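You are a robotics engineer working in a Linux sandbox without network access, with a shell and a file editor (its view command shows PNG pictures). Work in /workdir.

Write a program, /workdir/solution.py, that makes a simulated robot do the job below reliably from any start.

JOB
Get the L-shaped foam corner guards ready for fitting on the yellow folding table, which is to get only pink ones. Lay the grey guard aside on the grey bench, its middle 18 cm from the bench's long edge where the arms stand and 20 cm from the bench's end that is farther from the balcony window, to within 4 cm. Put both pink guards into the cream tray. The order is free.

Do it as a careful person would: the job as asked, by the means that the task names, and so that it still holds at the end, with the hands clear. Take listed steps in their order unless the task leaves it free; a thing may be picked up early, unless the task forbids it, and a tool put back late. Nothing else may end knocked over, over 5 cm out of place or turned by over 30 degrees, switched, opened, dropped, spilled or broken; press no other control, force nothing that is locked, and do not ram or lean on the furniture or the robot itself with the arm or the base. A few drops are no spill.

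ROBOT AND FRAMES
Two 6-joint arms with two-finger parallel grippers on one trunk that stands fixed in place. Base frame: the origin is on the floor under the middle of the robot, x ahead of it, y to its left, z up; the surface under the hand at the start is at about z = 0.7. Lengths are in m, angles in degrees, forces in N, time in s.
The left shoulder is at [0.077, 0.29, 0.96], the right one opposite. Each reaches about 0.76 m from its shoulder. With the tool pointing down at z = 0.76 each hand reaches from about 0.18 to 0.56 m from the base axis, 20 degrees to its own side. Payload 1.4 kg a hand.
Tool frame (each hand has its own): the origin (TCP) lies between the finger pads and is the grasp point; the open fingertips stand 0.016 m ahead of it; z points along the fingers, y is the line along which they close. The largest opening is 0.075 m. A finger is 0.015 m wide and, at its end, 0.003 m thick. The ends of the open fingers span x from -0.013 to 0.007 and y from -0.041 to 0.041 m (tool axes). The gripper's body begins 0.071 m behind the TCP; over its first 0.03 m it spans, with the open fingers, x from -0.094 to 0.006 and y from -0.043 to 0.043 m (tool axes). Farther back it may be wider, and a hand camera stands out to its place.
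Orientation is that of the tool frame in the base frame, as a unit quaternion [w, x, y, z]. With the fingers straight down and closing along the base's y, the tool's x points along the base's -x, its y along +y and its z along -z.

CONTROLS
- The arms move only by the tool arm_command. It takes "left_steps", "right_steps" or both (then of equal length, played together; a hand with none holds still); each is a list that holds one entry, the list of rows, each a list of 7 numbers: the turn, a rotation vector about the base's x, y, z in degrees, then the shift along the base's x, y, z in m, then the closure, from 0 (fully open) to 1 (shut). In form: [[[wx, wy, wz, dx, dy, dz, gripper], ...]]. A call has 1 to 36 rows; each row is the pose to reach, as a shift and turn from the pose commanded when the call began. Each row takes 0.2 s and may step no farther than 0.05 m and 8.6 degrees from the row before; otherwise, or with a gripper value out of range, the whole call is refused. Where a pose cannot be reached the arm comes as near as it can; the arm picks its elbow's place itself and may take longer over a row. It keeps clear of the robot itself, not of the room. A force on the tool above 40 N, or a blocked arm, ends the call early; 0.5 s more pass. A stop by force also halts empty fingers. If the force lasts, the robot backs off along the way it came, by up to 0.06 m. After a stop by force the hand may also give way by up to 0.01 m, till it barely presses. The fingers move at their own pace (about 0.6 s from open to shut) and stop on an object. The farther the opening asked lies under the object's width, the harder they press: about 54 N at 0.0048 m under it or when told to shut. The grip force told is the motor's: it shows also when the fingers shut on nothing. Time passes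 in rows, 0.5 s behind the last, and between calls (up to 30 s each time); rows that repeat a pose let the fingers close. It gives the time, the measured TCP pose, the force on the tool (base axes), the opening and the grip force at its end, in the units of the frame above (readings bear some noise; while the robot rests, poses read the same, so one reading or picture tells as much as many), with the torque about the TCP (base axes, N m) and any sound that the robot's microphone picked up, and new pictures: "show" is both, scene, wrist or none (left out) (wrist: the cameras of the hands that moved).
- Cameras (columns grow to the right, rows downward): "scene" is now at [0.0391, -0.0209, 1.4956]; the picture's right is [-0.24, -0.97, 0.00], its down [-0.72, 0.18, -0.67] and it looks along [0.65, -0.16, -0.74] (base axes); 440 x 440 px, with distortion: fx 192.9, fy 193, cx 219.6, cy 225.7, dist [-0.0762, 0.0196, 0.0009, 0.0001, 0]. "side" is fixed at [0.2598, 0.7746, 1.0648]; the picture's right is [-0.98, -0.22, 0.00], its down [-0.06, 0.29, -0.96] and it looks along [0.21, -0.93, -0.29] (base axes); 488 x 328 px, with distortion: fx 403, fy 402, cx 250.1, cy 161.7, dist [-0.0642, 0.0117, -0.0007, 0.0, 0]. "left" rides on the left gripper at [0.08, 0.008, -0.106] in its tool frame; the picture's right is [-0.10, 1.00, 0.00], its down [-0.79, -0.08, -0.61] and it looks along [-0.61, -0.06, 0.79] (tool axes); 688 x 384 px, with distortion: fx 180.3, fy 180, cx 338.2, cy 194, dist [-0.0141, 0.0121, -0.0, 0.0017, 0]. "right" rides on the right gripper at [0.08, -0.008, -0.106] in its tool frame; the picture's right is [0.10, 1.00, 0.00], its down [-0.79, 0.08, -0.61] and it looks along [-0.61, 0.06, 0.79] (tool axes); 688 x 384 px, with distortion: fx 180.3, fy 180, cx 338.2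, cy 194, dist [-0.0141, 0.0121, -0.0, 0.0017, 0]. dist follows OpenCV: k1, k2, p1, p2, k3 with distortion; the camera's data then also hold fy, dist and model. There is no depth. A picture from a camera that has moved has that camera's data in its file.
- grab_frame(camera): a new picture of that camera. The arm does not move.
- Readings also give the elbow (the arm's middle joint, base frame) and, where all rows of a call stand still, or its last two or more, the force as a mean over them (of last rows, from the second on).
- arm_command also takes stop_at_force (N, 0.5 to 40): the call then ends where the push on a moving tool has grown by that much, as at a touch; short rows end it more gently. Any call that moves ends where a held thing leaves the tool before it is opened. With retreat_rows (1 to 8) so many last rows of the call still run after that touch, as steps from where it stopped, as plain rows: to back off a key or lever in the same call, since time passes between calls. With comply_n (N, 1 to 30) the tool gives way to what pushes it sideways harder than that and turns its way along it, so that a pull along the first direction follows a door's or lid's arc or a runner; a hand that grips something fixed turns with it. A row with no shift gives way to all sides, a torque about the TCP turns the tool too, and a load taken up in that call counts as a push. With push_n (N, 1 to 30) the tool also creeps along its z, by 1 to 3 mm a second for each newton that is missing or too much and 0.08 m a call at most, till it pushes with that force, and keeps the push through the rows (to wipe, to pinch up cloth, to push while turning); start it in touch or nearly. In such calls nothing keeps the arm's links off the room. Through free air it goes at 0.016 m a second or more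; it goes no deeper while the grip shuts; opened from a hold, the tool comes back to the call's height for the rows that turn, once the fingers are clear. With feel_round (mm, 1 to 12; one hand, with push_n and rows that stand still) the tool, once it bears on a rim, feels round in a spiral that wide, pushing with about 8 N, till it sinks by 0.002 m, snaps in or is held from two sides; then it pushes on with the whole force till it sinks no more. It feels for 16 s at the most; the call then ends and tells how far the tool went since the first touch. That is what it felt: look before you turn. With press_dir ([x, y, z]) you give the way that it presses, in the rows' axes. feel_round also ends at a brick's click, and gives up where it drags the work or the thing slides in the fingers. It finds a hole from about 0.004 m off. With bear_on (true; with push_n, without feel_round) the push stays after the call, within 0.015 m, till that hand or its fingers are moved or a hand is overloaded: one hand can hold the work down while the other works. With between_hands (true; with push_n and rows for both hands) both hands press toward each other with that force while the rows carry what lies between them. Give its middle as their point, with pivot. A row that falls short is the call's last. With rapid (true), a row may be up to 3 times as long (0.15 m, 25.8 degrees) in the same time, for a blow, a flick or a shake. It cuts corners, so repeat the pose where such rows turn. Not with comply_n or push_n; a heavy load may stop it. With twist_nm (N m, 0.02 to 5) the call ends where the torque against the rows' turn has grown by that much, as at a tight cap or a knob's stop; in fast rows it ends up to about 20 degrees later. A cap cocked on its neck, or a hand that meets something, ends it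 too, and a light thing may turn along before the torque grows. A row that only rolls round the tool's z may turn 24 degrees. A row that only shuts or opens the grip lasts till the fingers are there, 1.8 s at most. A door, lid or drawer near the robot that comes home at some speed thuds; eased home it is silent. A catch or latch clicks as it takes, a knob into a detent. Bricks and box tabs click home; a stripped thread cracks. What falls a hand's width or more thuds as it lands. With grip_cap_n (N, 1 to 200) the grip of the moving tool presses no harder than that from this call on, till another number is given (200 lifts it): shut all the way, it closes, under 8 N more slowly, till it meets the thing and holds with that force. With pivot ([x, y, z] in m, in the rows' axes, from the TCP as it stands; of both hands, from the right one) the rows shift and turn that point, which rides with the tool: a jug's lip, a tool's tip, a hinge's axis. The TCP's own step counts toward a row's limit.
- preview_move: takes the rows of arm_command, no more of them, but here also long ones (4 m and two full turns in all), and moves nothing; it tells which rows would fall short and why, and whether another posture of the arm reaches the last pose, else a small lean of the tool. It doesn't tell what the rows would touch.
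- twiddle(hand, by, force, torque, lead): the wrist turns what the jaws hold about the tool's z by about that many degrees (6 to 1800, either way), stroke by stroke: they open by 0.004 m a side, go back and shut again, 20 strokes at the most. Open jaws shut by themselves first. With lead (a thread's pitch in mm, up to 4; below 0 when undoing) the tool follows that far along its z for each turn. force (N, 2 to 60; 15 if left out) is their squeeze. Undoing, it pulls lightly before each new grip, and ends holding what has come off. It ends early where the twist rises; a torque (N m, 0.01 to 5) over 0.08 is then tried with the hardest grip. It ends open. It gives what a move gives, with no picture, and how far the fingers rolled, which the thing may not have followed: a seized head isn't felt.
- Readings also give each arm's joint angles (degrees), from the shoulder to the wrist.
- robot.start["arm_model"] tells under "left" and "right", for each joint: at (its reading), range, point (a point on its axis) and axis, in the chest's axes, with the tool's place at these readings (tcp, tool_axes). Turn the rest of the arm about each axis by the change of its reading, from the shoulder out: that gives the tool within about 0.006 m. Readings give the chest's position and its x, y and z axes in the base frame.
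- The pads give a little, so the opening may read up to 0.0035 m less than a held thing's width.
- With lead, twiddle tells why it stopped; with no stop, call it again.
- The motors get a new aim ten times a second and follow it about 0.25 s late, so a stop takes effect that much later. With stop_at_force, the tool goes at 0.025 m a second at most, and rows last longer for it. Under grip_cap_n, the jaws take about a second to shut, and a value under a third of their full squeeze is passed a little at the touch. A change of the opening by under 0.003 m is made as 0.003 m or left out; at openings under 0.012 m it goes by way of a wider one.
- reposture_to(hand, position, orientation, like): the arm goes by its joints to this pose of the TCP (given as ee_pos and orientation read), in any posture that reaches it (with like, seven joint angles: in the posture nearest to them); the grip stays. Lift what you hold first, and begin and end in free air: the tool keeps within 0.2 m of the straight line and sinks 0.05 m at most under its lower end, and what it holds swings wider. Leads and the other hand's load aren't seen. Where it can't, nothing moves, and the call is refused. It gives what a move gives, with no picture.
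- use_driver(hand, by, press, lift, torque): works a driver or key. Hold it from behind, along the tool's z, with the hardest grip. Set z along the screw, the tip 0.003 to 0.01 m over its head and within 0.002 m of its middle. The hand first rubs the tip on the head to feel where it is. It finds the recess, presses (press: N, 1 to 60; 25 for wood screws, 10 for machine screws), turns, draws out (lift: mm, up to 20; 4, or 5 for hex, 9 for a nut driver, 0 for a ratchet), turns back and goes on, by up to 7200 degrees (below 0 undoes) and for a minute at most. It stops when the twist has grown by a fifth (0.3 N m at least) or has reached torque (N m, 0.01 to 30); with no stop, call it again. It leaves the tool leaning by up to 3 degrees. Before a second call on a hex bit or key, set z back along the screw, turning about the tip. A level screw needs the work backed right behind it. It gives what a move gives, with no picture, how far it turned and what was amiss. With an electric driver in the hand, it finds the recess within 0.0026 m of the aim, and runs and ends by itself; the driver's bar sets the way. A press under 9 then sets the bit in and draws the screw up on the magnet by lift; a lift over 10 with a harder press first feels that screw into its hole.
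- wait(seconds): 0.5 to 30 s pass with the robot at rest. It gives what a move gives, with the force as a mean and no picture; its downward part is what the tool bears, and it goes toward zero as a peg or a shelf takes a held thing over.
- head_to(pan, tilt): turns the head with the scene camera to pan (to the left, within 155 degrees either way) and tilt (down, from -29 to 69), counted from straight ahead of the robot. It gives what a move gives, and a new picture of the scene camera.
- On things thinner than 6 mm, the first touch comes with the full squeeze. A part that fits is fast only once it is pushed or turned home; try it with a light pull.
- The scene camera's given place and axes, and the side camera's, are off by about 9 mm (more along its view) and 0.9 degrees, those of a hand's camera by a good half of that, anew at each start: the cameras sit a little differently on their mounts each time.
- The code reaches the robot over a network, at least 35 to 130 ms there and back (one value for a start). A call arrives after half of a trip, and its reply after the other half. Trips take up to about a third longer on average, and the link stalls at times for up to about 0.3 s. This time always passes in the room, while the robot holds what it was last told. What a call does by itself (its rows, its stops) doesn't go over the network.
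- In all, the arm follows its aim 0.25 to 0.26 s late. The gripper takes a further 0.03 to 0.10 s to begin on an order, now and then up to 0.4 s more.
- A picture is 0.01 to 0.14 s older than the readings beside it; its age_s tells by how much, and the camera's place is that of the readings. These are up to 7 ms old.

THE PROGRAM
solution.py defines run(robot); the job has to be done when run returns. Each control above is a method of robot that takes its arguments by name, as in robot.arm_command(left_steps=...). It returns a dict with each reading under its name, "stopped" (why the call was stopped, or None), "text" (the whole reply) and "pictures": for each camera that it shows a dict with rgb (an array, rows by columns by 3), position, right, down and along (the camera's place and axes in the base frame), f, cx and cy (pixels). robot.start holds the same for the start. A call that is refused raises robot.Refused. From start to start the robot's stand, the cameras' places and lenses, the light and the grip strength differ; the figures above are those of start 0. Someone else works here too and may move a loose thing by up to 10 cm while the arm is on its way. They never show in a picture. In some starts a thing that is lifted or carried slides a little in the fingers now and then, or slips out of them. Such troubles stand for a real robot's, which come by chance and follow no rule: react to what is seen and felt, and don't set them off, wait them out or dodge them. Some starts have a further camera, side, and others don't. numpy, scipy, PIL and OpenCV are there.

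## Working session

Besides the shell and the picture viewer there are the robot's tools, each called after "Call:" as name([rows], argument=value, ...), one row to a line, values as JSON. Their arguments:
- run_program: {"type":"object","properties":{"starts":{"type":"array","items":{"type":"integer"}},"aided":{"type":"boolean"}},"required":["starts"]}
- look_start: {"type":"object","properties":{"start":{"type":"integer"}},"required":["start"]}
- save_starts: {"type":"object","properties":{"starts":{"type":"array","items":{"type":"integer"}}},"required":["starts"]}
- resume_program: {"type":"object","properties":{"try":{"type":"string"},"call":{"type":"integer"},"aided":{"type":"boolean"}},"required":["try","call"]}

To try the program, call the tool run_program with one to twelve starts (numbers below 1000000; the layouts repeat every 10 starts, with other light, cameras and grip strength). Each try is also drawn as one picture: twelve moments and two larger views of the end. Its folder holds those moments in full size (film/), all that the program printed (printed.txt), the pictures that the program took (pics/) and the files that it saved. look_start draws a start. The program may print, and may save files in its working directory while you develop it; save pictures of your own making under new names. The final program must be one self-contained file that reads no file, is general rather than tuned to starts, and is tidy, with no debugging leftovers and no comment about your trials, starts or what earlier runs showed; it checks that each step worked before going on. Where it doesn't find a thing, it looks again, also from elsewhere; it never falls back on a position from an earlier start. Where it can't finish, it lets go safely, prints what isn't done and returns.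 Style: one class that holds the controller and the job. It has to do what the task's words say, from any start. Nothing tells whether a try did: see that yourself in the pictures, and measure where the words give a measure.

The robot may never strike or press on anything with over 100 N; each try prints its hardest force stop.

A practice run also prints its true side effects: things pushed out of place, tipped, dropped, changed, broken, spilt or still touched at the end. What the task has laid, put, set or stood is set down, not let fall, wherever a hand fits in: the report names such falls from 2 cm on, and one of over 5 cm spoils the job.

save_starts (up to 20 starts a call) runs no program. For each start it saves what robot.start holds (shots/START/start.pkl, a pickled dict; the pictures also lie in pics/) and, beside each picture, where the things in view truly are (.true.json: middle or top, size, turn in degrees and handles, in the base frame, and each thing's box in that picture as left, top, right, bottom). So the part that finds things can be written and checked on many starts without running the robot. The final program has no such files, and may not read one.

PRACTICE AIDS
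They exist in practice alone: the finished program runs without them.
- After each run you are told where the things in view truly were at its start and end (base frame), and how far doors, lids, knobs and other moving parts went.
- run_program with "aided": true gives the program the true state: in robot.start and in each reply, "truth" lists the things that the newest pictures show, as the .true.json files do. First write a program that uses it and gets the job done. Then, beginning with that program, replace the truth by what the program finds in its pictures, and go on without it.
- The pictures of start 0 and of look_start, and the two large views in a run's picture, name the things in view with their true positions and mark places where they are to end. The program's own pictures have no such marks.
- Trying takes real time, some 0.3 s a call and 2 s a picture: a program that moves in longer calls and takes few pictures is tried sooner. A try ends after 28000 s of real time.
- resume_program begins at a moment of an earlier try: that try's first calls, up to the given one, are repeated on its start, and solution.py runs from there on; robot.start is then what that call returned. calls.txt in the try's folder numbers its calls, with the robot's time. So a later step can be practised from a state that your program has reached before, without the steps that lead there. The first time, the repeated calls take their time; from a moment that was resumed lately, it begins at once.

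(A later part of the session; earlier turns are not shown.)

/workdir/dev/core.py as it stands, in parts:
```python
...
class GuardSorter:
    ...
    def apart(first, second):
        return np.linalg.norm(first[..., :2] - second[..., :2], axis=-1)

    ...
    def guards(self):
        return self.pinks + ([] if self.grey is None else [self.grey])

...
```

Call:
run_program(starts=[300010,311121,322232,333343,344454,355565,366676,377787,388898,399909,410412,421525])

```text
start 300010: the program ran to its end; ended at 156 s after 66 calls; force stops 0; side effects: none; picture: runs/059_start300010/film.png
truly, at the start (base frame, m): spare corner guard middle [0.512, -0.08, 0.719], turned -90.0 degrees; grey bench top [0.465, 0.105, 0.7], turned -90.0 degrees; corner guard middle [0.492, 0.12, 0.717], turned -90.0 degrees; guard tray middle [0.49, -0.08, 0.717], turned -90.0 degrees; corner guard middle [0.512, 0.28, 0.717], turned -90.0 degrees
truly, at the end (base frame, m): spare corner guard middle [0.497, -0.299, 0.717], turned -95.0 degrees; grey bench top [0.465, 0.105, 0.7], turned -90.0 degrees; corner guard middle [0.451, -0.036, 0.719], turned -44.0 degrees; guard tray middle [0.49, -0.08, 0.717], turned -90.0 degrees; corner guard middle [0.51, -0.108, 0.719], turned -107.0 degrees
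truly, parts that move: spray bottle trigger turns from 0 (shut) to 20 (open) degrees: -0 at the start, -0 to -0 on the way, -0 at the end
Done: the grey guard lies aside and both pink guards are in the tray.

start 311121: the program ran to its end; ended at 167 s after 67 calls; force stops 0; side effects: none; picture: runs/059_start311121/film.png
truly, at the start (base frame, m): spare corner guard middle [0.562, -0.08, 0.719], turned -90.0 degrees; grey bench top [0.515, 0.105, 0.7], turned -90.0 degrees; corner guard middle [0.542, 0.12, 0.717], turned -90.0 degrees; guard tray middle [0.54, -0.08, 0.717], turned -90.0 degrees; corner guard middle [0.562, 0.28, 0.717], turned -90.0 degrees
truly, at the end (base frame, m): spare corner guard middle [0.549, -0.286, 0.717], turned -87.0 degrees; grey bench top [0.515, 0.105, 0.7], turned -90.0 degrees; corner guard middle [0.501, -0.045, 0.719], turned -134.0 degrees; guard tray middle [0.54, -0.08, 0.717], turned -90.0 degrees; corner guard middle [0.559, -0.113, 0.719], turned -36.0 degrees
Done: the grey guard lies aside and both pink guards are in the tray.

start 322232: the program ran to its end; ended at 130 s after 50 calls; force stops 0; side effects: none; picture: runs/059_start322232/film.png
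truly, at the start (base frame, m): spare corner guard middle [0.512, -0.13, 0.719], turned -90.0 degrees; grey bench top [0.465, 0.055, 0.7], turned -90.0 degrees; corner guard middle [0.492, 0.07, 0.717], turned -90.0 degrees; guard tray middle [0.49, -0.13, 0.717], turned -90.0 degrees; corner guard middle [0.512, 0.23, 0.717], turned -90.0 degrees
truly, at the end (base frame, m): spare corner guard middle [0.5, -0.357, 0.717], turned -87.0 degrees; grey bench top [0.465, 0.055, 0.7], turned -90.0 degrees; corner guard middle [0.52, -0.185, 0.719], turned -37.0 degrees; guard tray middle [0.49, -0.13, 0.717], turned -90.0 degrees; corner guard middle [0.46, -0.093, 0.719], turned -122.0 degrees
truly, parts that move: spray bottle trigger turns from 0 (shut) to 20 (open) degrees: -0 at the start, -0 to -0 on the way, -0 at the end
Done: the grey guard lies aside and both pink guards are in the tray.

start 333343: the program ran to its end; ended at 126 s after 52 calls; force stops 0; side effects: none; picture: runs/059_start333343/film.png
truly, at the start (base frame, m): spare corner guard middle [0.512, -0.08, 0.719], turned -90.0 degrees; grey bench top [0.465, 0.105, 0.7], turned -90.0 degrees; corner guard middle [0.492, 0.12, 0.717], turned -90.0 degrees; guard tray middle [0.49, -0.08, 0.717], turned -90.0 degrees; corner guard middle [0.512, 0.28, 0.717], turned -90.0 degrees
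truly, at the end (base frame, m): spare corner guard middle [0.5, -0.292, 0.717], turned -87.0 degrees; grey bench top [0.465, 0.105, 0.7], turned -90.0 degrees; corner guard middle [0.445, -0.038, 0.719], turned -42.0 degrees; guard tray middle [0.49, -0.08, 0.717], turned -90.0 degrees; corner guard middle [0.46, -0.117, 0.719], turned -151.0 degrees
Done: the grey guard lies aside and both pink guards are in the tray.

start 344454: the program ran to its end; ended at 163 s after 65 calls; force stops 0; side effects: none; picture: runs/059_start344454/film.png
truly, at the start (base frame, m): spare corner guard middle [0.562, -0.08, 0.719], turned -90.0 degrees; grey bench top [0.515, 0.105, 0.7], turned -90.0 degrees; corner guard middle [0.542, 0.12, 0.717], turned -90.0 degrees; guard tray middle [0.54, -0.08, 0.717], turned -90.0 degrees; corner guard middle [0.562, 0.28, 0.717], turned -90.0 degrees
truly, at the end (base frame, m): spare corner guard middle [0.547, -0.309, 0.717], turned -76.0 degrees; grey bench top [0.515, 0.105, 0.7], turned -90.0 degrees; corner guard middle [0.493, -0.041, 0.719], turned -131.0 degrees; guard tray middle [0.539, -0.079, 0.717], turned -90.0 degrees; corner guard middle [0.568, -0.103, 0.719], turned -89.0 degrees
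truly, parts that move: inner table legs turns from 0 (shut) to 60 (open) degrees: -0 at the start, -0 to -0 on the way, -0 at the end
Done: the grey guard lies aside and both pink guards are in the tray.

start 355565: the program ran to its end; ended at 160 s after 67 calls; force stops 0; side effects: none; picture: runs/059_start355565/film.png
truly, at the start (base frame, m): spare corner guard middle [0.512, -0.13, 0.719], turned -90.0 degrees; grey bench top [0.465, 0.055, 0.7], turned -90.0 degrees; corner guard middle [0.492, 0.07, 0.717], turned -90.0 degrees; guard tray middle [0.49, -0.13, 0.717], turned -90.0 degrees; corner guard middle [0.512, 0.23, 0.717], turned -90.0 degrees
truly, at the end (base frame, m): spare corner guard middle [0.506, -0.333, 0.717], turned -85.0 degrees; grey bench top [0.465, 0.055, 0.7], turned -90.0 degrees; corner guard middle [0.464, -0.078, 0.719], turned -142.0 degrees; guard tray middle [0.491, -0.131, 0.717], turned -90.0 degrees; corner guard middle [0.512, -0.151, 0.719], turned -90.0 degrees
truly, parts that move: inner table legs turns from 0 (shut) to 60 (open) degrees: -0 at the start, -0 to -0 on the way, -0 at the end
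Done: the grey guard lies aside and both pink guards are in the tray.

start 366676: the program ran to its end; ended at 158 s after 66 calls; force stops 0; side effects: none; picture: runs/059_start366676/film.png
truly, at the start (base frame, m): spare corner guard middle [0.512, -0.08, 0.719], turned -90.0 degrees; grey bench top [0.465, 0.105, 0.7], turned -90.0 degrees; corner guard middle [0.492, 0.12, 0.717], turned -90.0 degrees; guard tray middle [0.49, -0.08, 0.717], turned -90.0 degrees; corner guard middle [0.512, 0.28, 0.717], turned -90.0 degrees
truly, at the end (base frame, m): spare corner guard middle [0.496, -0.301, 0.717], turned -88.0 degrees; grey bench top [0.465, 0.105, 0.7], turned -90.0 degrees; corner guard middle [0.453, -0.037, 0.719], turned -45.0 degrees; guard tray middle [0.491, -0.085, 0.717], turned -90.0 degrees; corner guard middle [0.529, -0.108, 0.719], turned -90.0 degrees
truly, parts that move: inner table legs turns from 0 (shut) to 60 (open) degrees: -0 at the start, -0 to -0 on the way, -0 at the end
Done: the grey guard lies aside and both pink guards are in the tray.

start 377787: the program ran to its end; ended at 159 s after 65 calls; force stops 0; side effects: none; picture: runs/059_start377787/film.png
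truly, at the start (base frame, m): spare corner guard middle [0.562, -0.08, 0.719], turned -90.0 degrees; grey bench top [0.515, 0.105, 0.7], turned -90.0 degrees; corner guard middle [0.542, 0.12, 0.717], turned -90.0 degrees; guard tray middle [0.54, -0.08, 0.717], turned -90.0 degrees; corner guard middle [0.562, 0.28, 0.717], turned -90.0 degrees
truly, at the end (base frame, m): spare corner guard middle [0.548, -0.293, 0.717], turned -91.0 degrees; grey bench top [0.515, 0.105, 0.7], turned -90.0 degrees; corner guard middle [0.499, -0.041, 0.719], turned -132.0 degrees; guard tray middle [0.54, -0.08, 0.717], turned -90.0 degrees; corner guard middle [0.554, -0.116, 0.719], turned -56.0 degrees
Done: the grey guard lies aside and both pink guards are in the tray.

start 388898: the program ran to its end; ended at 158 s after 66 calls; force stops 0; side effects: none; picture: runs/059_start388898/film.png
truly, at the start (base frame, m): spare corner guard middle [0.512, -0.13, 0.719], turned -90.0 degrees; grey bench top [0.465, 0.055, 0.7], turned -90.0 degrees; corner guard middle [0.492, 0.07, 0.717], turned -90.0 degrees; guard tray middle [0.49, -0.13, 0.717], turned -90.0 degrees; corner guard middle [0.512, 0.23, 0.717], turned -90.0 degrees
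truly, at the end (base frame, m): spare corner guard middle [0.502, -0.346, 0.717], turned -90.0 degrees; grey bench top [0.465, 0.055, 0.7], turned -90.0 degrees; corner guard middle [0.458, -0.093, 0.719], turned -106.0 degrees; guard tray middle [0.49, -0.13, 0.717], turned -90.0 degrees; corner guard middle [0.523, -0.153, 0.719], turned -91.0 degrees
Done: the grey guard lies aside and both pink guards are in the tray.

start 399909: the program ran to its end; ended at 192 s after 77 calls; force stops 0; side effects: none; picture: runs/059_start399909/film.png
truly, at the start (base frame, m): spare corner guard middle [0.512, -0.13, 0.719], turned -90.0 degrees; grey bench top [0.465, 0.055, 0.7], turned -90.0 degrees; corner guard middle [0.492, 0.07, 0.717], turned -90.0 degrees; guard tray middle [0.49, -0.13, 0.717], turned -90.0 degrees; corner guard middle [0.512, 0.23, 0.717], turned -90.0 degrees
truly, at the end (base frame, m): spare corner guard middle [0.496, -0.337, 0.717], turned -155.0 degrees; grey bench top [0.465, 0.055, 0.7], turned -90.0 degrees; corner guard middle [0.47, -0.083, 0.719], turned -137.0 degrees; guard tray middle [0.494, -0.131, 0.717], turned -90.0 degrees; corner guard middle [0.52, -0.161, 0.719], turned -90.0 degrees
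truly, parts that move: spray bottle trigger turns from 0 (shut) to 20 (open) degrees: -0 at the start, -0 to -0 on the way, -0 at the end; inner table legs turns from 0 (shut) to 60 (open) degrees: -0 at the start, -0 to -0 on the way, -0 at the end
Done: the grey guard lies aside and both pink guards are in the tray.

start 410412: the program ran to its end; ended at 160 s after 67 calls; force stops 0; side effects: none; picture: runs/059_start410412/film.png
truly, at the start (base frame, m): spare corner guard middle [0.512, -0.13, 0.719], turned -90.0 degrees; grey bench top [0.465, 0.055, 0.7], turned -90.0 degrees; corner guard middle [0.492, 0.07, 0.717], turned -90.0 degrees; guard tray middle [0.49, -0.13, 0.717], turned -90.0 degrees; corner guard middle [0.512, 0.23, 0.717], turned -90.0 degrees
truly, at the end (base frame, m): spare corner guard middle [0.503, -0.355, 0.717], turned -85.0 degrees; grey bench top [0.465, 0.055, 0.7], turned -90.0 degrees; corner guard middle [0.458, -0.095, 0.719], turned -105.0 degrees; guard tray middle [0.49, -0.13, 0.717], turned -90.0 degrees; corner guard middle [0.524, -0.156, 0.719], turned -91.0 degrees
truly, parts that move: inner table legs turns from 0 (shut) to 60 (open) degrees: -0 at the start, -0 to -0 on the way, -0 at the end
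Done: the grey guard lies aside and both pink guards are in the tray.

start 421525: the program ran to its end; ended at 194 s after 82 calls; force stops 0; side effects: none; picture: runs/059_start421525/film.png
truly, at the start (base frame, m): spare corner guard middle [0.512, -0.13, 0.719], turned -90.0 degrees; grey bench top [0.465, 0.055, 0.7], turned -90.0 degrees; corner guard middle [0.492, 0.07, 0.717], turned -90.0 degrees; guard tray middle [0.49, -0.13, 0.717], turned -90.0 degrees; corner guard middle [0.512, 0.23, 0.717], turned -90.0 degrees
truly, at the end (base frame, m): spare corner guard middle [0.502, -0.336, 0.717], turned -85.0 degrees; grey bench top [0.465, 0.055, 0.7], turned -90.0 degrees; corner guard middle [0.457, -0.094, 0.719], turned -103.0 degrees; guard tray middle [0.49, -0.13, 0.717], turned -90.0 degrees; corner guard middle [0.518, -0.157, 0.719], turned -90.0 degrees
truly, parts that move: inner table legs turns from 0 (shut) to 60 (open) degrees: -0 at the start, -0 to -0 on the way, -0 at the end
Done: the grey guard lies aside and both pink guards are in the tray.
```

```bash
cd /workdir && cat dev/ends.py && python dev/ends.py 059 && for d in runs/059_*; do echo $d $(grep -c head_to $d/calls.txt) $(grep -v -e "arm_command$" -e "head_to$" $d/calls.txt | cut -c1-120 | tr '\n' ';'); done
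```

```text
import sys, glob
from PIL import Image, ImageDraw
tiles=[]
def tile(f,label):
    im=Image.open(f).convert('RGB'); w,h=im.size
    c=im.crop((int(w*.33),int(h*.44),int(w*.75),int(h*.68))).resize((320,183),Image.LANCZOS)
    c=c.point(lambda v:min(255,int(v*1.5)))
    ImageDraw.Draw(c).text((4,4),label,fill='yellow'); tiles.append(c)
for d in sorted(glob.glob(f'runs/{sys.argv[1]}_*')):
    tile(sorted(glob.glob(d+'/pics/*_scene.png'))[-1],d.split('start')[1]+' end')
for f in sys.argv[2:]: tile(f,f.split('start')[1])
W=Image.new('RGB',(1280,183*((len(tiles)+3)//4)))
for i,c in enumerate(tiles): W.paste(c,(320*(i%4),183*(i//4)))
W.save('/tmp/a.png')
runs/059_start300010 7
runs/059_start311121 7
runs/059_start322232 6
runs/059_start333343 6
runs/059_start344454 7
runs/059_start355565 7
runs/059_start366676 7
runs/059_start377787 7
runs/059_start388898 7
runs/059_start399909 8
runs/059_start410412 7
runs/059_start421525 8
```

View /tmp/a.png

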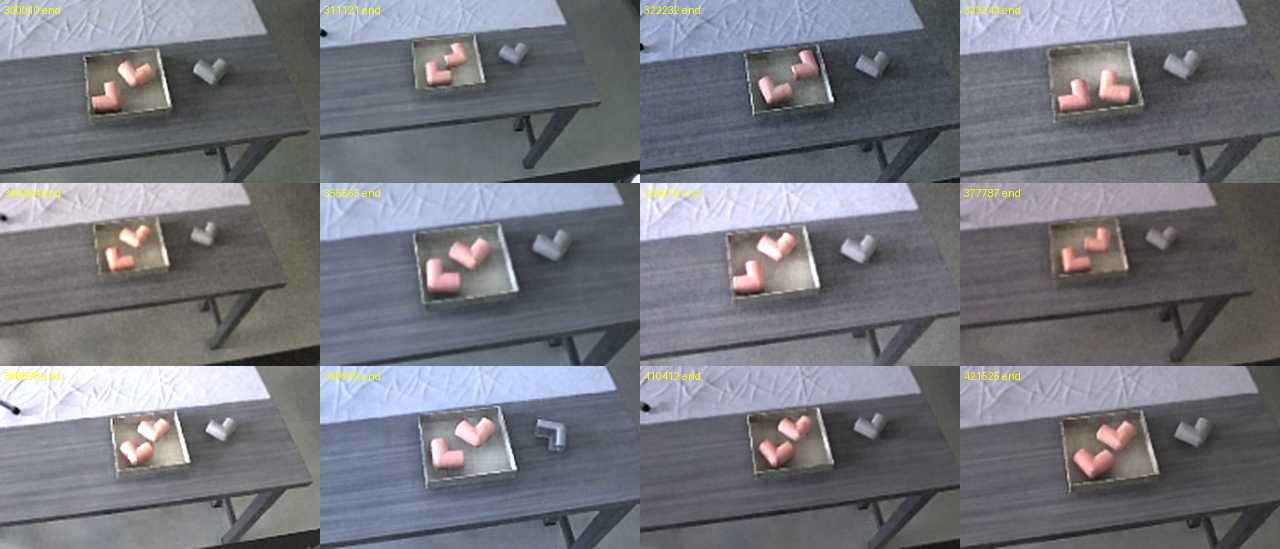

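Call:
run_program(starts=[432630,443741,454852,465963,476074,487185,498296,509307,510418,521529,532634,543747])

```text
start 432630: the program ran to its end; ended at 261 s after 92 calls; force stops 0; side effects: none; picture: runs/060_start432630/film.png
truly, at the start (base frame, m): spare corner guard middle [0.512, -0.08, 0.719], turned -90.0 degrees; grey bench top [0.465, 0.105, 0.7], turned -90.0 degrees; corner guard middle [0.492, 0.12, 0.717], turned -90.0 degrees; guard tray middle [0.49, -0.08, 0.717], turned -90.0 degrees; corner guard middle [0.512, 0.28, 0.717], turned -90.0 degrees
truly, at the end (base frame, m): spare corner guard middle [0.511, -0.318, 0.727], turned -163.0 degrees; grey bench top [0.465, 0.105, 0.7], turned -90.0 degrees; corner guard middle [0.511, -0.112, 0.719], turned -129.0 degrees; guard tray middle [0.49, -0.08, 0.717], turned -90.0 degrees; corner guard middle [0.452, -0.035, 0.719], turned -46.0 degrees
truly, parts that move: spray bottle trigger turns from 0 (shut) to 20 (open) degrees: -0 at the start, -0 to -0 on the way, -0 at the end
Done: the grey guard lies aside and both pink guards are in the tray.

start 443741: the program ran to its end; ended at 161 s after 66 calls; force stops 0; side effects: none; picture: runs/060_start443741/film.png
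truly, at the start (base frame, m): spare corner guard middle [0.562, -0.08, 0.719], turned -90.0 degrees; grey bench top [0.515, 0.105, 0.7], turned -90.0 degrees; corner guard middle [0.542, 0.12, 0.717], turned -90.0 degrees; guard tray middle [0.54, -0.08, 0.717], turned -90.0 degrees; corner guard middle [0.562, 0.28, 0.717], turned -90.0 degrees
truly, at the end (base frame, m): spare corner guard middle [0.553, -0.297, 0.717], turned -85.0 degrees; grey bench top [0.515, 0.105, 0.7], turned -90.0 degrees; corner guard middle [0.499, -0.037, 0.719], turned -132.0 degrees; guard tray middle [0.54, -0.08, 0.717], turned -90.0 degrees; corner guard middle [0.567, -0.105, 0.719], turned -90.0 degrees
Done: the grey guard lies aside and both pink guards are in the tray.

start 454852: the program ran to its end; ended at 160 s after 65 calls; force stops 0; side effects: none; picture: runs/060_start454852/film.png
truly, at the start (base frame, m): spare corner guard middle [0.512, -0.13, 0.719], turned -90.0 degrees; grey bench top [0.465, 0.055, 0.7], turned -90.0 degrees; corner guard middle [0.492, 0.07, 0.717], turned -90.0 degrees; guard tray middle [0.49, -0.13, 0.717], turned -90.0 degrees; corner guard middle [0.512, 0.23, 0.717], turned -90.0 degrees
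truly, at the end (base frame, m): spare corner guard middle [0.498, -0.355, 0.717], turned -90.0 degrees; grey bench top [0.465, 0.055, 0.7], turned -90.0 degrees; corner guard middle [0.456, -0.094, 0.719], turned -105.0 degrees; guard tray middle [0.49, -0.13, 0.717], turned -90.0 degrees; corner guard middle [0.521, -0.161, 0.719], turned -89.0 degrees
truly, parts that move: spray bottle trigger turns from 0 (shut) to 20 (open) degrees: -0 at the start, -0 to -0 on the way, -0 at the end; inner table legs turns from 0 (shut) to 60 (open) degrees: -0 at the start, -0 to -0 on the way, -0 at the end
Done: the grey guard lies aside and both pink guards are in the tray.

start 465963: the program ran to its end; ended at 170 s after 69 calls; force stops 0; side effects: none; picture: runs/060_start465963/film.png
truly, at the start (base frame, m): spare corner guard middle [0.512, -0.08, 0.719], turned -90.0 degrees; grey bench top [0.465, 0.105, 0.7], turned -90.0 degrees; corner guard middle [0.492, 0.12, 0.717], turned -90.0 degrees; guard tray middle [0.49, -0.08, 0.717], turned -90.0 degrees; corner guard middle [0.512, 0.28, 0.717], turned -90.0 degrees
truly, at the end (base frame, m): spare corner guard middle [0.497, -0.294, 0.717], turned -86.0 degrees; grey bench top [0.465, 0.105, 0.7], turned -90.0 degrees; corner guard middle [0.449, -0.034, 0.719], turned -53.0 degrees; guard tray middle [0.49, -0.08, 0.717], turned -90.0 degrees; corner guard middle [0.455, -0.115, 0.719], turned -138.0 degrees
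Done: the grey guard lies aside and both pink guards are in the tray.

start 476074: the program ran to its end; ended at 159 s after 67 calls; force stops 0; side effects: none; picture: runs/060_start476074/film.png
truly, at the start (base frame, m): spare corner guard middle [0.562, -0.08, 0.719], turned -90.0 degrees; grey bench top [0.515, 0.105, 0.7], turned -90.0 degrees; corner guard middle [0.542, 0.12, 0.717], turned -90.0 degrees; guard tray middle [0.54, -0.08, 0.717], turned -90.0 degrees; corner guard middle [0.562, 0.28, 0.717], turned -90.0 degrees
truly, at the end (base frame, m): spare corner guard middle [0.546, -0.302, 0.717], turned -87.0 degrees; grey bench top [0.515, 0.105, 0.7], turned -90.0 degrees; corner guard middle [0.496, -0.043, 0.719], turned -126.0 degrees; guard tray middle [0.54, -0.081, 0.717], turned -90.0 degrees; corner guard middle [0.562, -0.106, 0.719], turned -73.0 degrees
truly, parts that move: inner table legs turns from 0 (shut) to 60 (open) degrees: -0 at the start, -0 to -0 on the way, -0 at the end
Done: the grey guard lies aside and both pink guards are in the tray.

start 487185: the program ran to its end; ended at 157 s after 66 calls; force stops 0; side effects: none; picture: runs/060_start487185/film.png
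truly, at the start (base frame, m): spare corner guard middle [0.512, -0.13, 0.719], turned -90.0 degrees; grey bench top [0.465, 0.055, 0.7], turned -90.0 degrees; corner guard middle [0.492, 0.07, 0.717], turned -90.0 degrees; guard tray middle [0.49, -0.13, 0.717], turned -90.0 degrees; corner guard middle [0.512, 0.23, 0.717], turned -90.0 degrees
truly, at the end (base frame, m): spare corner guard middle [0.501, -0.329, 0.717], turned -83.0 degrees; grey bench top [0.465, 0.055, 0.7], turned -90.0 degrees; corner guard middle [0.462, -0.08, 0.719], turned -142.0 degrees; guard tray middle [0.49, -0.13, 0.717], turned -90.0 degrees; corner guard middle [0.519, -0.155, 0.719], turned -90.0 degrees
truly, parts that move: inner table legs turns from 0 (shut) to 60 (open) degrees: -0 at the start, -0 to -0 on the way, -0 at the end
Done: the grey guard lies aside and both pink guards are in the tray.

start 498296: the program ran to its end; ended at 185 s after 76 calls; force stops 0; side effects: none; picture: runs/060_start498296/film.png
truly, at the start (base frame, m): spare corner guard middle [0.512, -0.08, 0.719], turned -90.0 degrees; grey bench top [0.465, 0.105, 0.7], turned -90.0 degrees; corner guard middle [0.492, 0.12, 0.717], turned -90.0 degrees; guard tray middle [0.49, -0.08, 0.717], turned -90.0 degrees; corner guard middle [0.512, 0.28, 0.717], turned -90.0 degrees
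truly, at the end (base frame, m): spare corner guard middle [0.499, -0.289, 0.717], turned -92.0 degrees; grey bench top [0.465, 0.105, 0.7], turned -90.0 degrees; corner guard middle [0.453, -0.035, 0.719], turned -45.0 degrees; guard tray middle [0.49, -0.08, 0.717], turned -90.0 degrees; corner guard middle [0.511, -0.125, 0.719], turned -132.0 degrees
truly, parts that move: spray bottle trigger turns from 0 (shut) to 20 (open) degrees: -0 at the start, -0 to -0 on the way, -0 at the end; inner table legs turns from 0 (shut) to 60 (open) degrees: -0 at the start, -0 to -0 on the way, -0 at the end
Done: the grey guard lies aside and both pink guards are in the tray.

start 509307: the program ran to its end; ended at 161 s after 64 calls; force stops 0; side effects: none; picture: runs/060_start509307/film.png
truly, at the start (base frame, m): spare corner guard middle [0.562, -0.08, 0.719], turned -90.0 degrees; grey bench top [0.515, 0.105, 0.7], turned -90.0 degrees; corner guard middle [0.542, 0.12, 0.717], turned -90.0 degrees; guard tray middle [0.54, -0.08, 0.717], turned -90.0 degrees; corner guard middle [0.562, 0.28, 0.717], turned -90.0 degrees
truly, at the end (base frame, m): spare corner guard middle [0.549, -0.29, 0.717], turned -90.0 degrees; grey bench top [0.515, 0.105, 0.7], turned -90.0 degrees; corner guard middle [0.499, -0.042, 0.719], turned -131.0 degrees; guard tray middle [0.54, -0.08, 0.717], turned -90.0 degrees; corner guard middle [0.556, -0.117, 0.719], turned -50.0 degrees
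Done: the grey guard lies aside and both pink guards are in the tray.

start 510418: the program ran to its end; ended at 163 s after 66 calls; force stops 0; side effects: none; picture: runs/060_start510418/film.png
truly, at the start (base frame, m): spare corner guard middle [0.512, -0.13, 0.719], turned -90.0 degrees; grey bench top [0.465, 0.055, 0.7], turned -90.0 degrees; corner guard middle [0.492, 0.07, 0.717], turned -90.0 degrees; guard tray middle [0.49, -0.13, 0.717], turned -90.0 degrees; corner guard middle [0.512, 0.23, 0.717], turned -90.0 degrees
truly, at the end (base frame, m): spare corner guard middle [0.501, -0.348, 0.717], turned -86.0 degrees; grey bench top [0.465, 0.055, 0.7], turned -90.0 degrees; corner guard middle [0.461, -0.077, 0.719], turned -140.0 degrees; guard tray middle [0.49, -0.13, 0.717], turned -90.0 degrees; corner guard middle [0.517, -0.153, 0.719], turned -88.0 degrees
Done: the grey guard lies aside and both pink guards are in the tray.

start 521529: the program ran to its end; ended at 161 s after 67 calls; force stops 0; side effects: none; picture: runs/060_start521529/film.png
truly, at the start (base frame, m): spare corner guard middle [0.512, -0.13, 0.719], turned -90.0 degrees; grey bench top [0.465, 0.055, 0.7], turned -90.0 degrees; corner guard middle [0.492, 0.07, 0.717], turned -90.0 degrees; guard tray middle [0.49, -0.13, 0.717], turned -90.0 degrees; corner guard middle [0.512, 0.23, 0.717], turned -90.0 degrees
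truly, at the end (base frame, m): spare corner guard middle [0.497, -0.337, 0.717], turned -84.0 degrees; grey bench top [0.465, 0.055, 0.7], turned -90.0 degrees; corner guard middle [0.465, -0.079, 0.719], turned -135.0 degrees; guard tray middle [0.49, -0.13, 0.717], turned -90.0 degrees; corner guard middle [0.521, -0.15, 0.719], turned -89.0 degrees
truly, parts that move: inner table legs turns from 0 (shut) to 60 (open) degrees: -0 at the start, -0 to -0 on the way, -0 at the end
Done: the grey guard lies aside and both pink guards are in the tray.

start 532634: the program ran to its end; ended at 164 s after 67 calls; force stops 0; side effects: none; picture: runs/060_start532634/film.png
truly, at the start (base frame, m): spare corner guard middle [0.562, -0.08, 0.719], turned -90.0 degrees; grey bench top [0.515, 0.105, 0.7], turned -90.0 degrees; corner guard middle [0.542, 0.12, 0.717], turned -90.0 degrees; guard tray middle [0.54, -0.08, 0.717], turned -90.0 degrees; corner guard middle [0.562, 0.28, 0.717], turned -90.0 degrees
truly, at the end (base frame, m): spare corner guard middle [0.548, -0.303, 0.717], turned -88.0 degrees; grey bench top [0.515, 0.105, 0.7], turned -90.0 degrees; corner guard middle [0.496, -0.041, 0.719], turned -132.0 degrees; guard tray middle [0.539, -0.081, 0.717], turned -90.0 degrees; corner guard middle [0.563, -0.104, 0.719], turned -87.0 degrees
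truly, parts that move: spray bottle trigger turns from 0 (shut) to 20 (open) degrees: -0 at the start, -0 to -0 on the way, -0 at the end
Done: the grey guard lies aside and both pink guards are in the tray.

start 543747: the program ran to its end; ended at 158 s after 66 calls; force stops 0; side effects: none; picture: runs/060_start543747/film.png
truly, at the start (base frame, m): spare corner guard middle [0.562, -0.08, 0.719], turned -90.0 degrees; grey bench top [0.515, 0.105, 0.7], turned -90.0 degrees; corner guard middle [0.542, 0.12, 0.717], turned -90.0 degrees; guard tray middle [0.54, -0.08, 0.717], turned -90.0 degrees; corner guard middle [0.562, 0.28, 0.717], turned -90.0 degrees
truly, at the end (base frame, m): spare corner guard middle [0.549, -0.303, 0.717], turned -88.0 degrees; grey bench top [0.515, 0.105, 0.7], turned -90.0 degrees; corner guard middle [0.497, -0.044, 0.719], turned -133.0 degrees; guard tray middle [0.54, -0.08, 0.717], turned -90.0 degrees; corner guard middle [0.564, -0.102, 0.719], turned -89.0 degrees
truly, parts that move: spray bottle trigger turns from 0 (shut) to 20 (open) degrees: -0 at the start, -0 to -0 on the way, -0 at the end; inner table legs turns from 0 (shut) to 60 (open) degrees: -0 at the start, -0 to -0 on the way, -0 at the end
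Done: the grey guard lies aside and both pink guards are in the tray.
```

```bash
cd /workdir && cat runs/060_start432630/calls.txt | awk '{printf "%s:%s ", $1, substr($4,1,4)} END{print ""}'; ls runs/060_start432630/pics | grep png | tr '\n' ' '; python - <<'E'
import glob
from PIL import Image, ImageDraw
fs=sorted(glob.glob('/workdir/runs/060_start432630/pics/*.png'))
tiles=[]
for f in fs:
    im=Image.open(f).convert('RGB'); w,h=im.size
    n=f.split('/')[-1]
    if 'scene' in n: c=im.crop((int(w*.33),int(h*.44),int(w*.75),int(h*.68)))
    elif 'side' in n: continue
    else: c=im.crop((int(w*.2),int(h*.05),int(w*.8),int(h*.7)))
    c=c.resize((300,180),Image.LANCZOS).point(lambda v:min(255,int(v*1.4)))
    ImageDraw.Draw(c).text((4,4),n,fill='yellow'); tiles.append(c)
tiles=tiles[5:30]
W=Image.new('RGB',(1500,180*((len(tiles)+4)//5)))
for i,c in enumerate(tiles): W.paste(c,(300*(i%5),180*(i//5)))
W.save('/tmp/a.png')
E
```

```text
1:head 2:head 3:arm_ 4:arm_ 5:head 6:arm_ 7:arm_ 8:arm_ 9:arm_ 10:arm_ 11:arm_ 12:arm_ 13:arm_ 14:arm_ 15:arm_ 16:arm_ 17:arm_ 18:arm_ 19:arm_ 20:head 21:arm_ 22:arm_ 23:arm_ 24:head 25:arm_ 26:arm_ 27:arm_ 28:arm_ 29:arm_ 30:arm_ 31:arm_ 32:arm_ 33:arm_ 34:arm_ 35:arm_ 36:arm_ 37:head 38:arm_ 39:arm_ 40:arm_ 41:head 42:arm_ 43:arm_ 44:arm_ 45:head 46:arm_ 47:arm_ 48:arm_ 49:head 50:arm_ 51:arm_ 52:arm_ 53:arm_ 54:arm_ 55:arm_ 56:arm_ 57:arm_ 58:arm_ 59:arm_ 60:arm_ 61:arm_ 62:arm_ 63:arm_ 64:arm_ 65:head 66:arm_ 67:arm_ 68:arm_ 69:arm_ 70:arm_ 71:arm_ 72:arm_ 73:arm_ 74:arm_ 75:arm_ 76:arm_ 77:arm_ 78:head 79:arm_ 80:arm_ 81:arm_ 82:arm_ 83:arm_ 84:arm_ 85:arm_ 86:arm_ 87:arm_ 88:arm_ 89:arm_ 90:arm_ 91:arm_ 92:head 
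000_left.png 000_right.png 000_scene.png 000_side.png 001_scene.png 002_scene.png 006_scene.png 007_right.png 010_right.png 011_right.png 026_scene.png 029_right.png 032_scene.png 035_right.png 038_right.png 049_scene.png 052_right.png 055_scene.png 057_right.png 061_scene.png 063_right.png 066_scene.png 067_left.png 070_left.png 071_left.png 077_left.png 086_scene.png 088_left.png 089_left.png 094_left.png 102_scene.png 104_right.png 105_right.png 110_right.png 118_scene.png 
```

View /tmp/a.png

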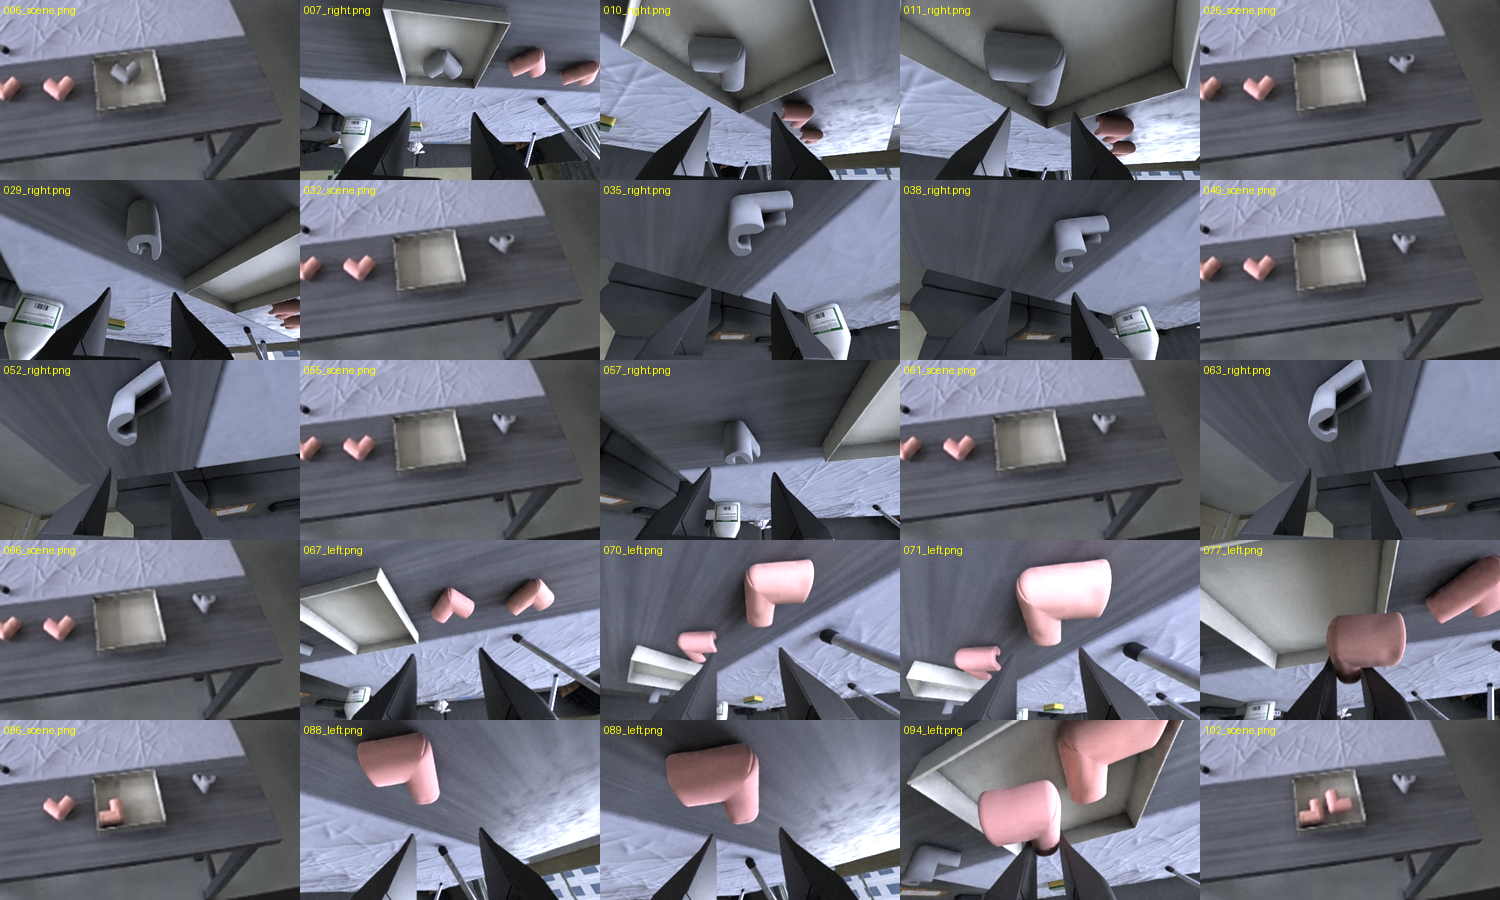

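```bash
cd /workdir && cat > dev/memory.py <<'E'


# ---- resumed runs only: the memory of the slip that came just before the resumed moment ----
_survey = GuardSorter.survey
_KIND = "grey"


def _first_survey(self):
    _survey(self)
    if not hasattr(self, "_once"):
        self._once = True
        fallen = self.grey if _KIND == "grey" else min(self.pinks, key=lambda p: self.apart(p, self.tray))
        self.slipped = (_KIND, [g for g in self.guards() if g is not fallen])
        self.failed = [("left", 1)]


GuardSorter.survey = _first_survey
E
cat dev/core.py dev/wrap.py dev/memory.py > solution.py
```

```text
(no output)
```

Call:
resume_program(try="runs/060_start432630", call=20, aided=true)

```text
start 432630: the program ran to its end; ended at 433 s after 145 calls; force stops 0; side effects: none; picture: runs/061_start432630/film.png
truly, at the start (base frame, m): spare corner guard middle [0.512, -0.08, 0.719], turned -90.0 degrees; grey bench top [0.465, 0.105, 0.7], turned -90.0 degrees; corner guard middle [0.492, 0.12, 0.717], turned -90.0 degrees; guard tray middle [0.49, -0.08, 0.717], turned -90.0 degrees; corner guard middle [0.512, 0.28, 0.717], turned -90.0 degrees
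truly, at the end (base frame, m): spare corner guard middle [0.5, -0.298, 0.717], turned 175.0 degrees; grey bench top [0.465, 0.105, 0.7], turned -90.0 degrees; corner guard middle [0.489, -0.117, 0.719], turned 17.0 degrees; guard tray middle [0.487, -0.085, 0.717], turned -90.0 degrees; corner guard middle [0.445, -0.036, 0.719], turned -52.0 degrees
truly, parts that move: spray bottle trigger turns from 0 (shut) to 20 (open) degrees: -0 at the start, -0 to -0 on the way, -0 at the end
Done: the grey guard lies aside and both pink guards are in the tray.
```

```bash
cd /workdir && grep -v -e "truth corner" -e "guard tray" -e "park/survey" -e "> spot pink" -e "> spot tray" runs/061_start432630/debug.txt | cut -c1-170 | head -150
```

```text
  1   50.5 head_to {'pan': 90, 'tilt': 0}
      truth spare corner guard [0.511, -0.313, 0.727] -57.0 135
  2   53.6 head_to {'pan': -90, 'tilt': 0}
      truth spare corner guard [0.511, -0.313, 0.727] -57.0 135
      > find_window 1
  3   55.6 head_to {'pan': -8, 'tilt': 55}
      truth spare corner guard [0.511, -0.313, 0.727] -57.0 135
      > spot grey in tray (0.303, [0.4015 -0.0180 317.6])
      > spot grey (0.651, [0.5141 -0.3287 4.7])
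      > survey bench [0.4550 0.0899 -0.1] tray [0.4820 -0.0884 -1.3] grey [0.5141 -0.3287 4.7] pinks ([0.4863 0.1161 -0.7], [0.5033 0.2726 0.6]) offset [0. 0. 0.]
      > next_move (grey, [0.5141 -0.3287 4.7], (right, 1, 0, 25), [0.4894 -0.3151 -0.1])
  4   61.7 calibrate/transfer    right  [ 0.4003 -0.1065  0.8965] [-3.6, -3.4, -0.3] 0.0666 0.0 
      > scan (0.692, [-0.0006 0.0057 0.0], rise -0.4)
      > calibrate [ 0.6  5.7 -0.4]
  5   64.2 hover/transfer        right  [ 0.4667 -0.3061  0.8445] [-5.8, 1.5, 0.3] 0.0666 0.0 
  6   65.4 hover/transfer        right  [ 0.4964 -0.3067  0.8062] [-3.7, 0.0, 1.2] 0.0666 0.0 
      > scan (0.264, [0.5394 -0.2834 6.4], rise 4.6)
      > scan (0.270, [0.5374 -0.2854 8.6], rise 4.8)
      > sight_guard guess [0.5141 -0.3287 4.7] -> None
      > scan (0.404, [0.5271 -0.2948 27.8], rise -2.8)
      > scan (0.349, [0.5293 -0.3089 163.0], rise 6.9)
      > scan (0.397, [0.5325 -0.3059 145.9], rise 5.1)
      > scan (0.372, [0.5322 -0.3163 237.8], rise 5.3)
      > scan (0.300, [0.4808 -0.3092 23.5], rise 8.1)
      > scan (0.220, [0.4873 -0.3068 52.2], rise -3.5)
      > sight_leaning guess [0.5141 -0.3287 4.7] -> None
      > transfer slipped True
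  8   77.1 head_to {'pan': -8, 'tilt': 55}
      truth spare corner guard [0.511, -0.313, 0.727] -57.0 135
      > spot grey in tray (0.310, [0.4289 0.0044 320.5])
      > spot grey (0.650, [0.5201 -0.3224 -13.6])
      > survey bench [0.4551 0.0906 -0.1] tray [0.4821 -0.0880 -1.2] grey [0.5201 -0.3224 -13.6] pinks ([0.4861 0.1148 1.6], [0.5042 0.2736 -0.2]) offset [0. 0. 0.]
      > next_move (grey, [0.5201 -0.3224 -13.6], (right, -1, 0, 25), [0.4895 -0.3144 344.9])
  9   82.6 hover/transfer        right  [ 0.4637 -0.3473  0.8455] [-3.8, 0.6, 0.4] 0.0666 0.1 
 10   83.8 hover/transfer        right  [ 0.4951 -0.3486  0.8063] [-5.0, -0.4, 1.0] 0.0666 0.1 
      > scan (0.425, [0.5087 -0.3169 -4.3], rise -8.8)
      > scan (0.433, [0.5065 -0.3152 -4.3], rise -10.4)
      > sight_guard guess [0.5201 -0.3224 -13.6] -> None
      > scan (0.486, [0.4998 -0.2979 80.1], rise -12.8)
      > scan (0.513, [0.5005 -0.3069 -11.3], rise -8.6)
      > scan (0.507, [0.5048 -0.3120 228.8], rise 2.1)
      > scan (0.411, [0.4972 -0.2969 93.4], rise -16.9)
      > scan (0.364, [0.5013 -0.3077 -11.9], rise -15.6)
      > scan (0.428, [0.5053 -0.3102 236.0], rise -6.2)
      > sight_leaning guess [0.5201 -0.3224 -13.6] -> ([0.4801 -0.3193 -104.1], 0.022, 0.005)
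 11   91.4 hover/lay_flat        right  [ 0.4487 -0.335   0.8426] [4.0, -0.9, 0.6] 0.0666 0.0 
 12   92.5 hover/lay_flat        right  [ 0.4734 -0.3363  0.806 ] [-4.2, 0.2, 1.3] 0.0666 0.1 
 13   93.9 lay_flat/transfer     right  [ 0.5028 -0.3359  0.7853] [-6.8, -1.0, 1.5] 0.0666 0.1 
 14   95.2 pick/lay_flat         right  [ 0.5065 -0.3355  0.75  ] [-0.5, -0.3, 1.4] 0.0666 0.1 
 15   96.2 pick/lay_flat         right  [ 0.4995 -0.3357  0.7447] [2.8, -0.9, -0.5] 0.0666 0.1 
 16  100.6 set_gap/pick          right  [ 0.4992 -0.3367  0.7432] [1.5, -0.3, 0.6] 0.0163 5.4 
      > pick True aim [ 0.502  -0.3357  0.7474]
 17  101.7 carry/lay_flat        right  [ 0.4937 -0.3372  0.7739] [-0.5, 0.8, -1.6] 0.015 4.7 
 18  103.1 carry/lay_flat        right  [ 0.4982 -0.3202  0.7769] [4.2, 0.8, -0.9] 0.0138 5.6 
 19  104.2 set_down/lay_flat     right  [ 0.507  -0.3165  0.7596] [-4.3, -0.8, 0.7] 0.0138 5.6 
 20  105.5 set_down/lay_flat     right  [ 0.5128 -0.316   0.7422] [0.2, -1.0, 2.2] 0.0138 4.6 
 21  106.8 set_gap/let_go        right  [ 0.5122 -0.3151  0.7413] [0.7, -0.9, 0.8] 0.0458 0.0 
      > transfer slipped True
 25  113.8 head_to {'pan': -8, 'tilt': 55}
      truth spare corner guard [0.519, -0.295, 0.727] -55.0 135
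      > spot grey in tray (0.322, [0.3940 -0.0112 305.2])
      > spot grey (0.646, [0.5296 -0.3042 -12.3])
      > survey bench [0.4553 0.0905 -0.1] tray [0.4827 -0.0884 -1.1] grey [0.5296 -0.3042 -12.3] pinks ([0.4858 0.1148 -0.4], [0.5037 0.2732 -0.2]) offset [0. 0. 0.]
      > next_move (grey, [0.5296 -0.3042 -12.3], (right, 1, 0, 25), [0.4897 -0.3145 344.9])
 26  120.2 hover/transfer        right  [ 0.488  -0.2862  0.8452] [-3.0, -0.7, 0.7] 0.0656 0.1 
 27  121.4 hover/transfer        right  [ 0.5165 -0.2848  0.8062] [-4.2, -0.4, 1.2] 0.0656 0.0 
      > scan (0.285, [0.5350 -0.2935 -3.3], rise 0.4)
      > scan (0.206, [0.5509 -0.2794 -1.1], rise 0.5)
      > sight_guard guess [0.5296 -0.3042 -12.3] -> None
      > scan (0.425, [0.5129 -0.3076 34.1], rise -11.1)
      > scan (0.471, [0.5113 -0.3069 29.2], rise -12.5)
      > scan (0.389, [0.5139 -0.2982 108.1], rise -0.3)
      > scan (0.466, [0.5267 -0.2958 130.0], rise -10.1)
      > scan (0.266, [0.5419 -0.2923 90.2], rise -0.9)
      > scan (0.239, [0.5574 -0.2711 166.5], rise -3.4)
      > sight_leaning guess [0.5296 -0.3042 -12.3] -> None
      > transfer slipped True
 29  132.3 head_to {'pan': -8, 'tilt': 55}
      truth spare corner guard [0.519, -0.295, 0.727] -55.0 135
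      > spot grey in tray (0.324, [0.4032 0.0021 293.6])
      > spot grey (0.649, [0.5300 -0.3043 -13.5])
      > survey bench [0.4551 0.0897 -0.1] tray [0.4817 -0.0883 -1.3] grey [0.5300 -0.3043 -13.5] pinks ([0.4865 0.1150 1.8], [0.5037 0.2727 0.8]) offset [0. 0. 0.]
      > next_move (grey, [0.5300 -0.3043 -13.5], (right, -1, 0, 25), [0.4895 -0.3153 344.9])
 30  138.1 hover/transfer        right  [ 0.4781 -0.3277  0.8435] [-3.9, -1.3, 1.1] 0.0656 0.0 
 31  139.2 hover/transfer        right  [ 0.5094 -0.3299  0.8051] [-2.7, 0.0, 0.5] 0.0656 0.0 
      > scan (0.402, [0.5146 -0.3023 -11.3], rise -8.0)
      > scan (0.351, [0.5121 -0.3020 -6.3], rise -6.9)
      > sight_guard guess [0.5300 -0.3043 -13.5] -> None
      > scan (0.412, [0.5104 -0.2873 86.1], rise -7.1)
      > scan (0.533, [0.5089 -0.2941 -10.4], rise -7.0)
      > scan (0.416, [0.5083 -0.2945 -10.7], rise -8.1)
      > scan (0.343, [0.5145 -0.3020 -0.3], rise -15.1)
      > scan (0.326, [0.5094 -0.2973 -10.8], rise -11.3)
      > scan (0.462, [0.5064 -0.3005 -3.0], rise -14.4)
      > sight_leaning guess [0.5300 -0.3043 -13.5] -> ([0.4887 -0.3068 -103.2], 0.024, 0.005)
 32  147.1 hover/lay_flat        right  [ 0.4638 -0.324   0.8421] [4.1, -0.2, -0.2] 0.0656 0.1 
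 33  148.2 hover/lay_flat        right  [ 0.4839 -0.3244  0.807 ] [-4.7, 0.0, 0.4] 0.0656 0.0 
 34  149.6 lay_flat/transfer     right  [ 0.5115 -0.324   0.7856] [-2.4, -0.2, 0.2] 0.0656 0.0 
 35  150.9 pick/lay_flat         right  [ 0.5154 -0.3215  0.7527] [-0.5, -0.8, 1.9] 0.0656 0.0 
 36  151.9 pick/lay_flat         right  [ 0.5097 -0.3223  0.7478] [2.0, 0.0, 0.5] 0.0656 0.2 
 37  156.8 set_gap/pick          right  [ 0.5091 -0.3223  0.7462] [0.1, -0.5, -0.2] 0.0141 5.3 
 38  158.3 set_gap/let_go        right  [ 0.5087 -0.3226  0.746 ] [1.4, -0.2, 0.3] 0.0666 0.1 
      > pick False aim [ 0.5108 -0.3229  0.749 ]
      > transfer slipped True
 42  165.0 head_to {'pan': -8, 'tilt': 55}
      truth spare corner guard [0.518, -0.3, 0.727] -66.0 135
      > spot grey in tray (0.263, [0.3980 0.0195 314.8])
      > spot grey (0.643, [0.5323 -0.3118 -11.2])
      > survey bench [0.4555 0.0902 -0.1] tray [0.4830 -0.0885 -1.3] grey [0.5323 -0.3118 -11.2] pinks ([0.4868 0.1150 2.2], [0.5045 0.2736 0.2]) offset [0. 0. 0.]
      > next_move (grey, [0.5323 -0.3118 -11.2], (right, 1, 0, 25), [0.4900 -0.3148 344.9])
 43  171.5 hover/transfer        right  [ 0.4946 -0.2953  0.8462] [-0.9, 0.5, 0.4] 0.0666 0.0 
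 44  172.7 hover/transfer        right  [ 0.5209 -0.2952  0.8074] [-5.0, 0.4, 0.3] 0.0666 0.0 
      > scan (0.198, [0.5475 -0.2776 1.5], rise 1.5)
      > scan (0.203, [0.5415 -0.2762 10.7], rise 1.9)
      > sight_guard guess [0.5323 -0.3118 -11.2] -> None
      > scan (0.324, [0.5108 -0.3069 30.4], rise -15.7)
      > scan (0.428, [0.5160 -0.2986 81.8], rise -8.0)
      > scan (0.317, [0.5062 -0.3072 26.5], rise -5.7)
      > scan (0.298, [0.5581 -0.2899 151.2], rise -1.5)
      > scan (0.245, [0.5680 -0.2837 50.5], rise -1.4)
      > scan (0.296, [0.5665 -0.2823 134.6], rise -2.4)
      > sight_leaning guess [0.5323 -0.3118 -11.2] -> None
      > transfer slipped True
 46  183.3 head_to {'pan': -8, 'tilt': 55}
      truth spare corner guard [0.518, -0.3, 0.727] -66.0 135
      > spot grey in tray (0.304, [0.4118 -0.0133 314.7])
      > spot grey (0.641, [0.5200 -0.3116 15.2])
      > survey bench [0.4551 0.0901 -0.1] tray [0.4827 -0.0884 -1.1] grey [0.5200 -0.3116 15.2] pinks ([0.4855 0.1143 1.0], [0.5033 0.2727 -0.1]) offset [0. 0. 0.]
      > next_move (pink, [0.5033 0.2727 -0.1], (left, -1, 0, 25), [0.4435 -0.0476 43.9])
 47  191.4 calibrate/transfer    left   [0.4031 0.1006 0.899 ] [-3.0, 1.9, 0.0] 0.0659 0.1 
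      > scan (0.676, [0.0030 -0.0005 0.0], rise 7.1)
      > calibrate [-3.  -0.5  7.1]
 48  193.8 hover/transfer        left   [0.4655 0.2542 0.8457] [-4.8, -0.8, -0.3] 0.0659 0.0 
 49  194.9 hover/transfer        left   [0.493  0.2515 0.8058] [-4.7, 1.3, 0.5] 0.0659 0.1 
      > scan (0.822, [0.5173 0.2786 -0.5], rise 6.6)
      > scan (0.549, [0.5173 0.2791 -0.3], rise 3.4)
      > sight_guard guess [0.5033 0.2727 -0.1] -> ([0.5173 0.2786 -0.5], 0.007)
 50  197.0 close_in/transfer     left   [0.526  0.2525 0.7699] [-4.6, -0.1, 1.3] 0.0659 0.1 
      > scan (0.824, [0.5163 0.2809 -0.7], rise 5.3)
      > scan (0.585, [0.5157 0.2813 -0.3], rise 1.8)
      > sight_guard guess [0.5173 0.2786 -0.5] -> ([0.5163 0.2809 -0.7], 0.005)
 51  199.0 pick/transfer         left   [0.5302 0.2543 0.7345] [-2.6, -1.1, 1.7] 0.0659 0.0 
 52  199.9 pick/transfer         left   [0.5296 0.2553 0.733 ] [1.1, -0.4, 1.8] 0.0659 0.0 
 53  203.8 set_gap/pick          left   [0.5292 0.2546 0.7326] [1.3, 0.0, 1.8] 0.0282 3.3 
      > pick True aim [0.5266 0.2556 0.7303]
 54  205.9 carry/transfer        left   [0.5138 0.1978 0.7855] [0.5, 0.3, -2.7] 0.0246 4.9 
 55  208.9 carry/transfer        left   [ 0.4818 -0.0506  0.8004] [-4.1, 3.3, 0.0] 0.0246 4.7 
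      > scan (1.000, [0.4869 -0.0943 0.5], rise 5.6)
      > scan (1.000, [0.4865 -0.0976 0.8], rise 8.9)
      > scan (0.542, [0.5014 -0.0534 0.3], rise 7.2)
```

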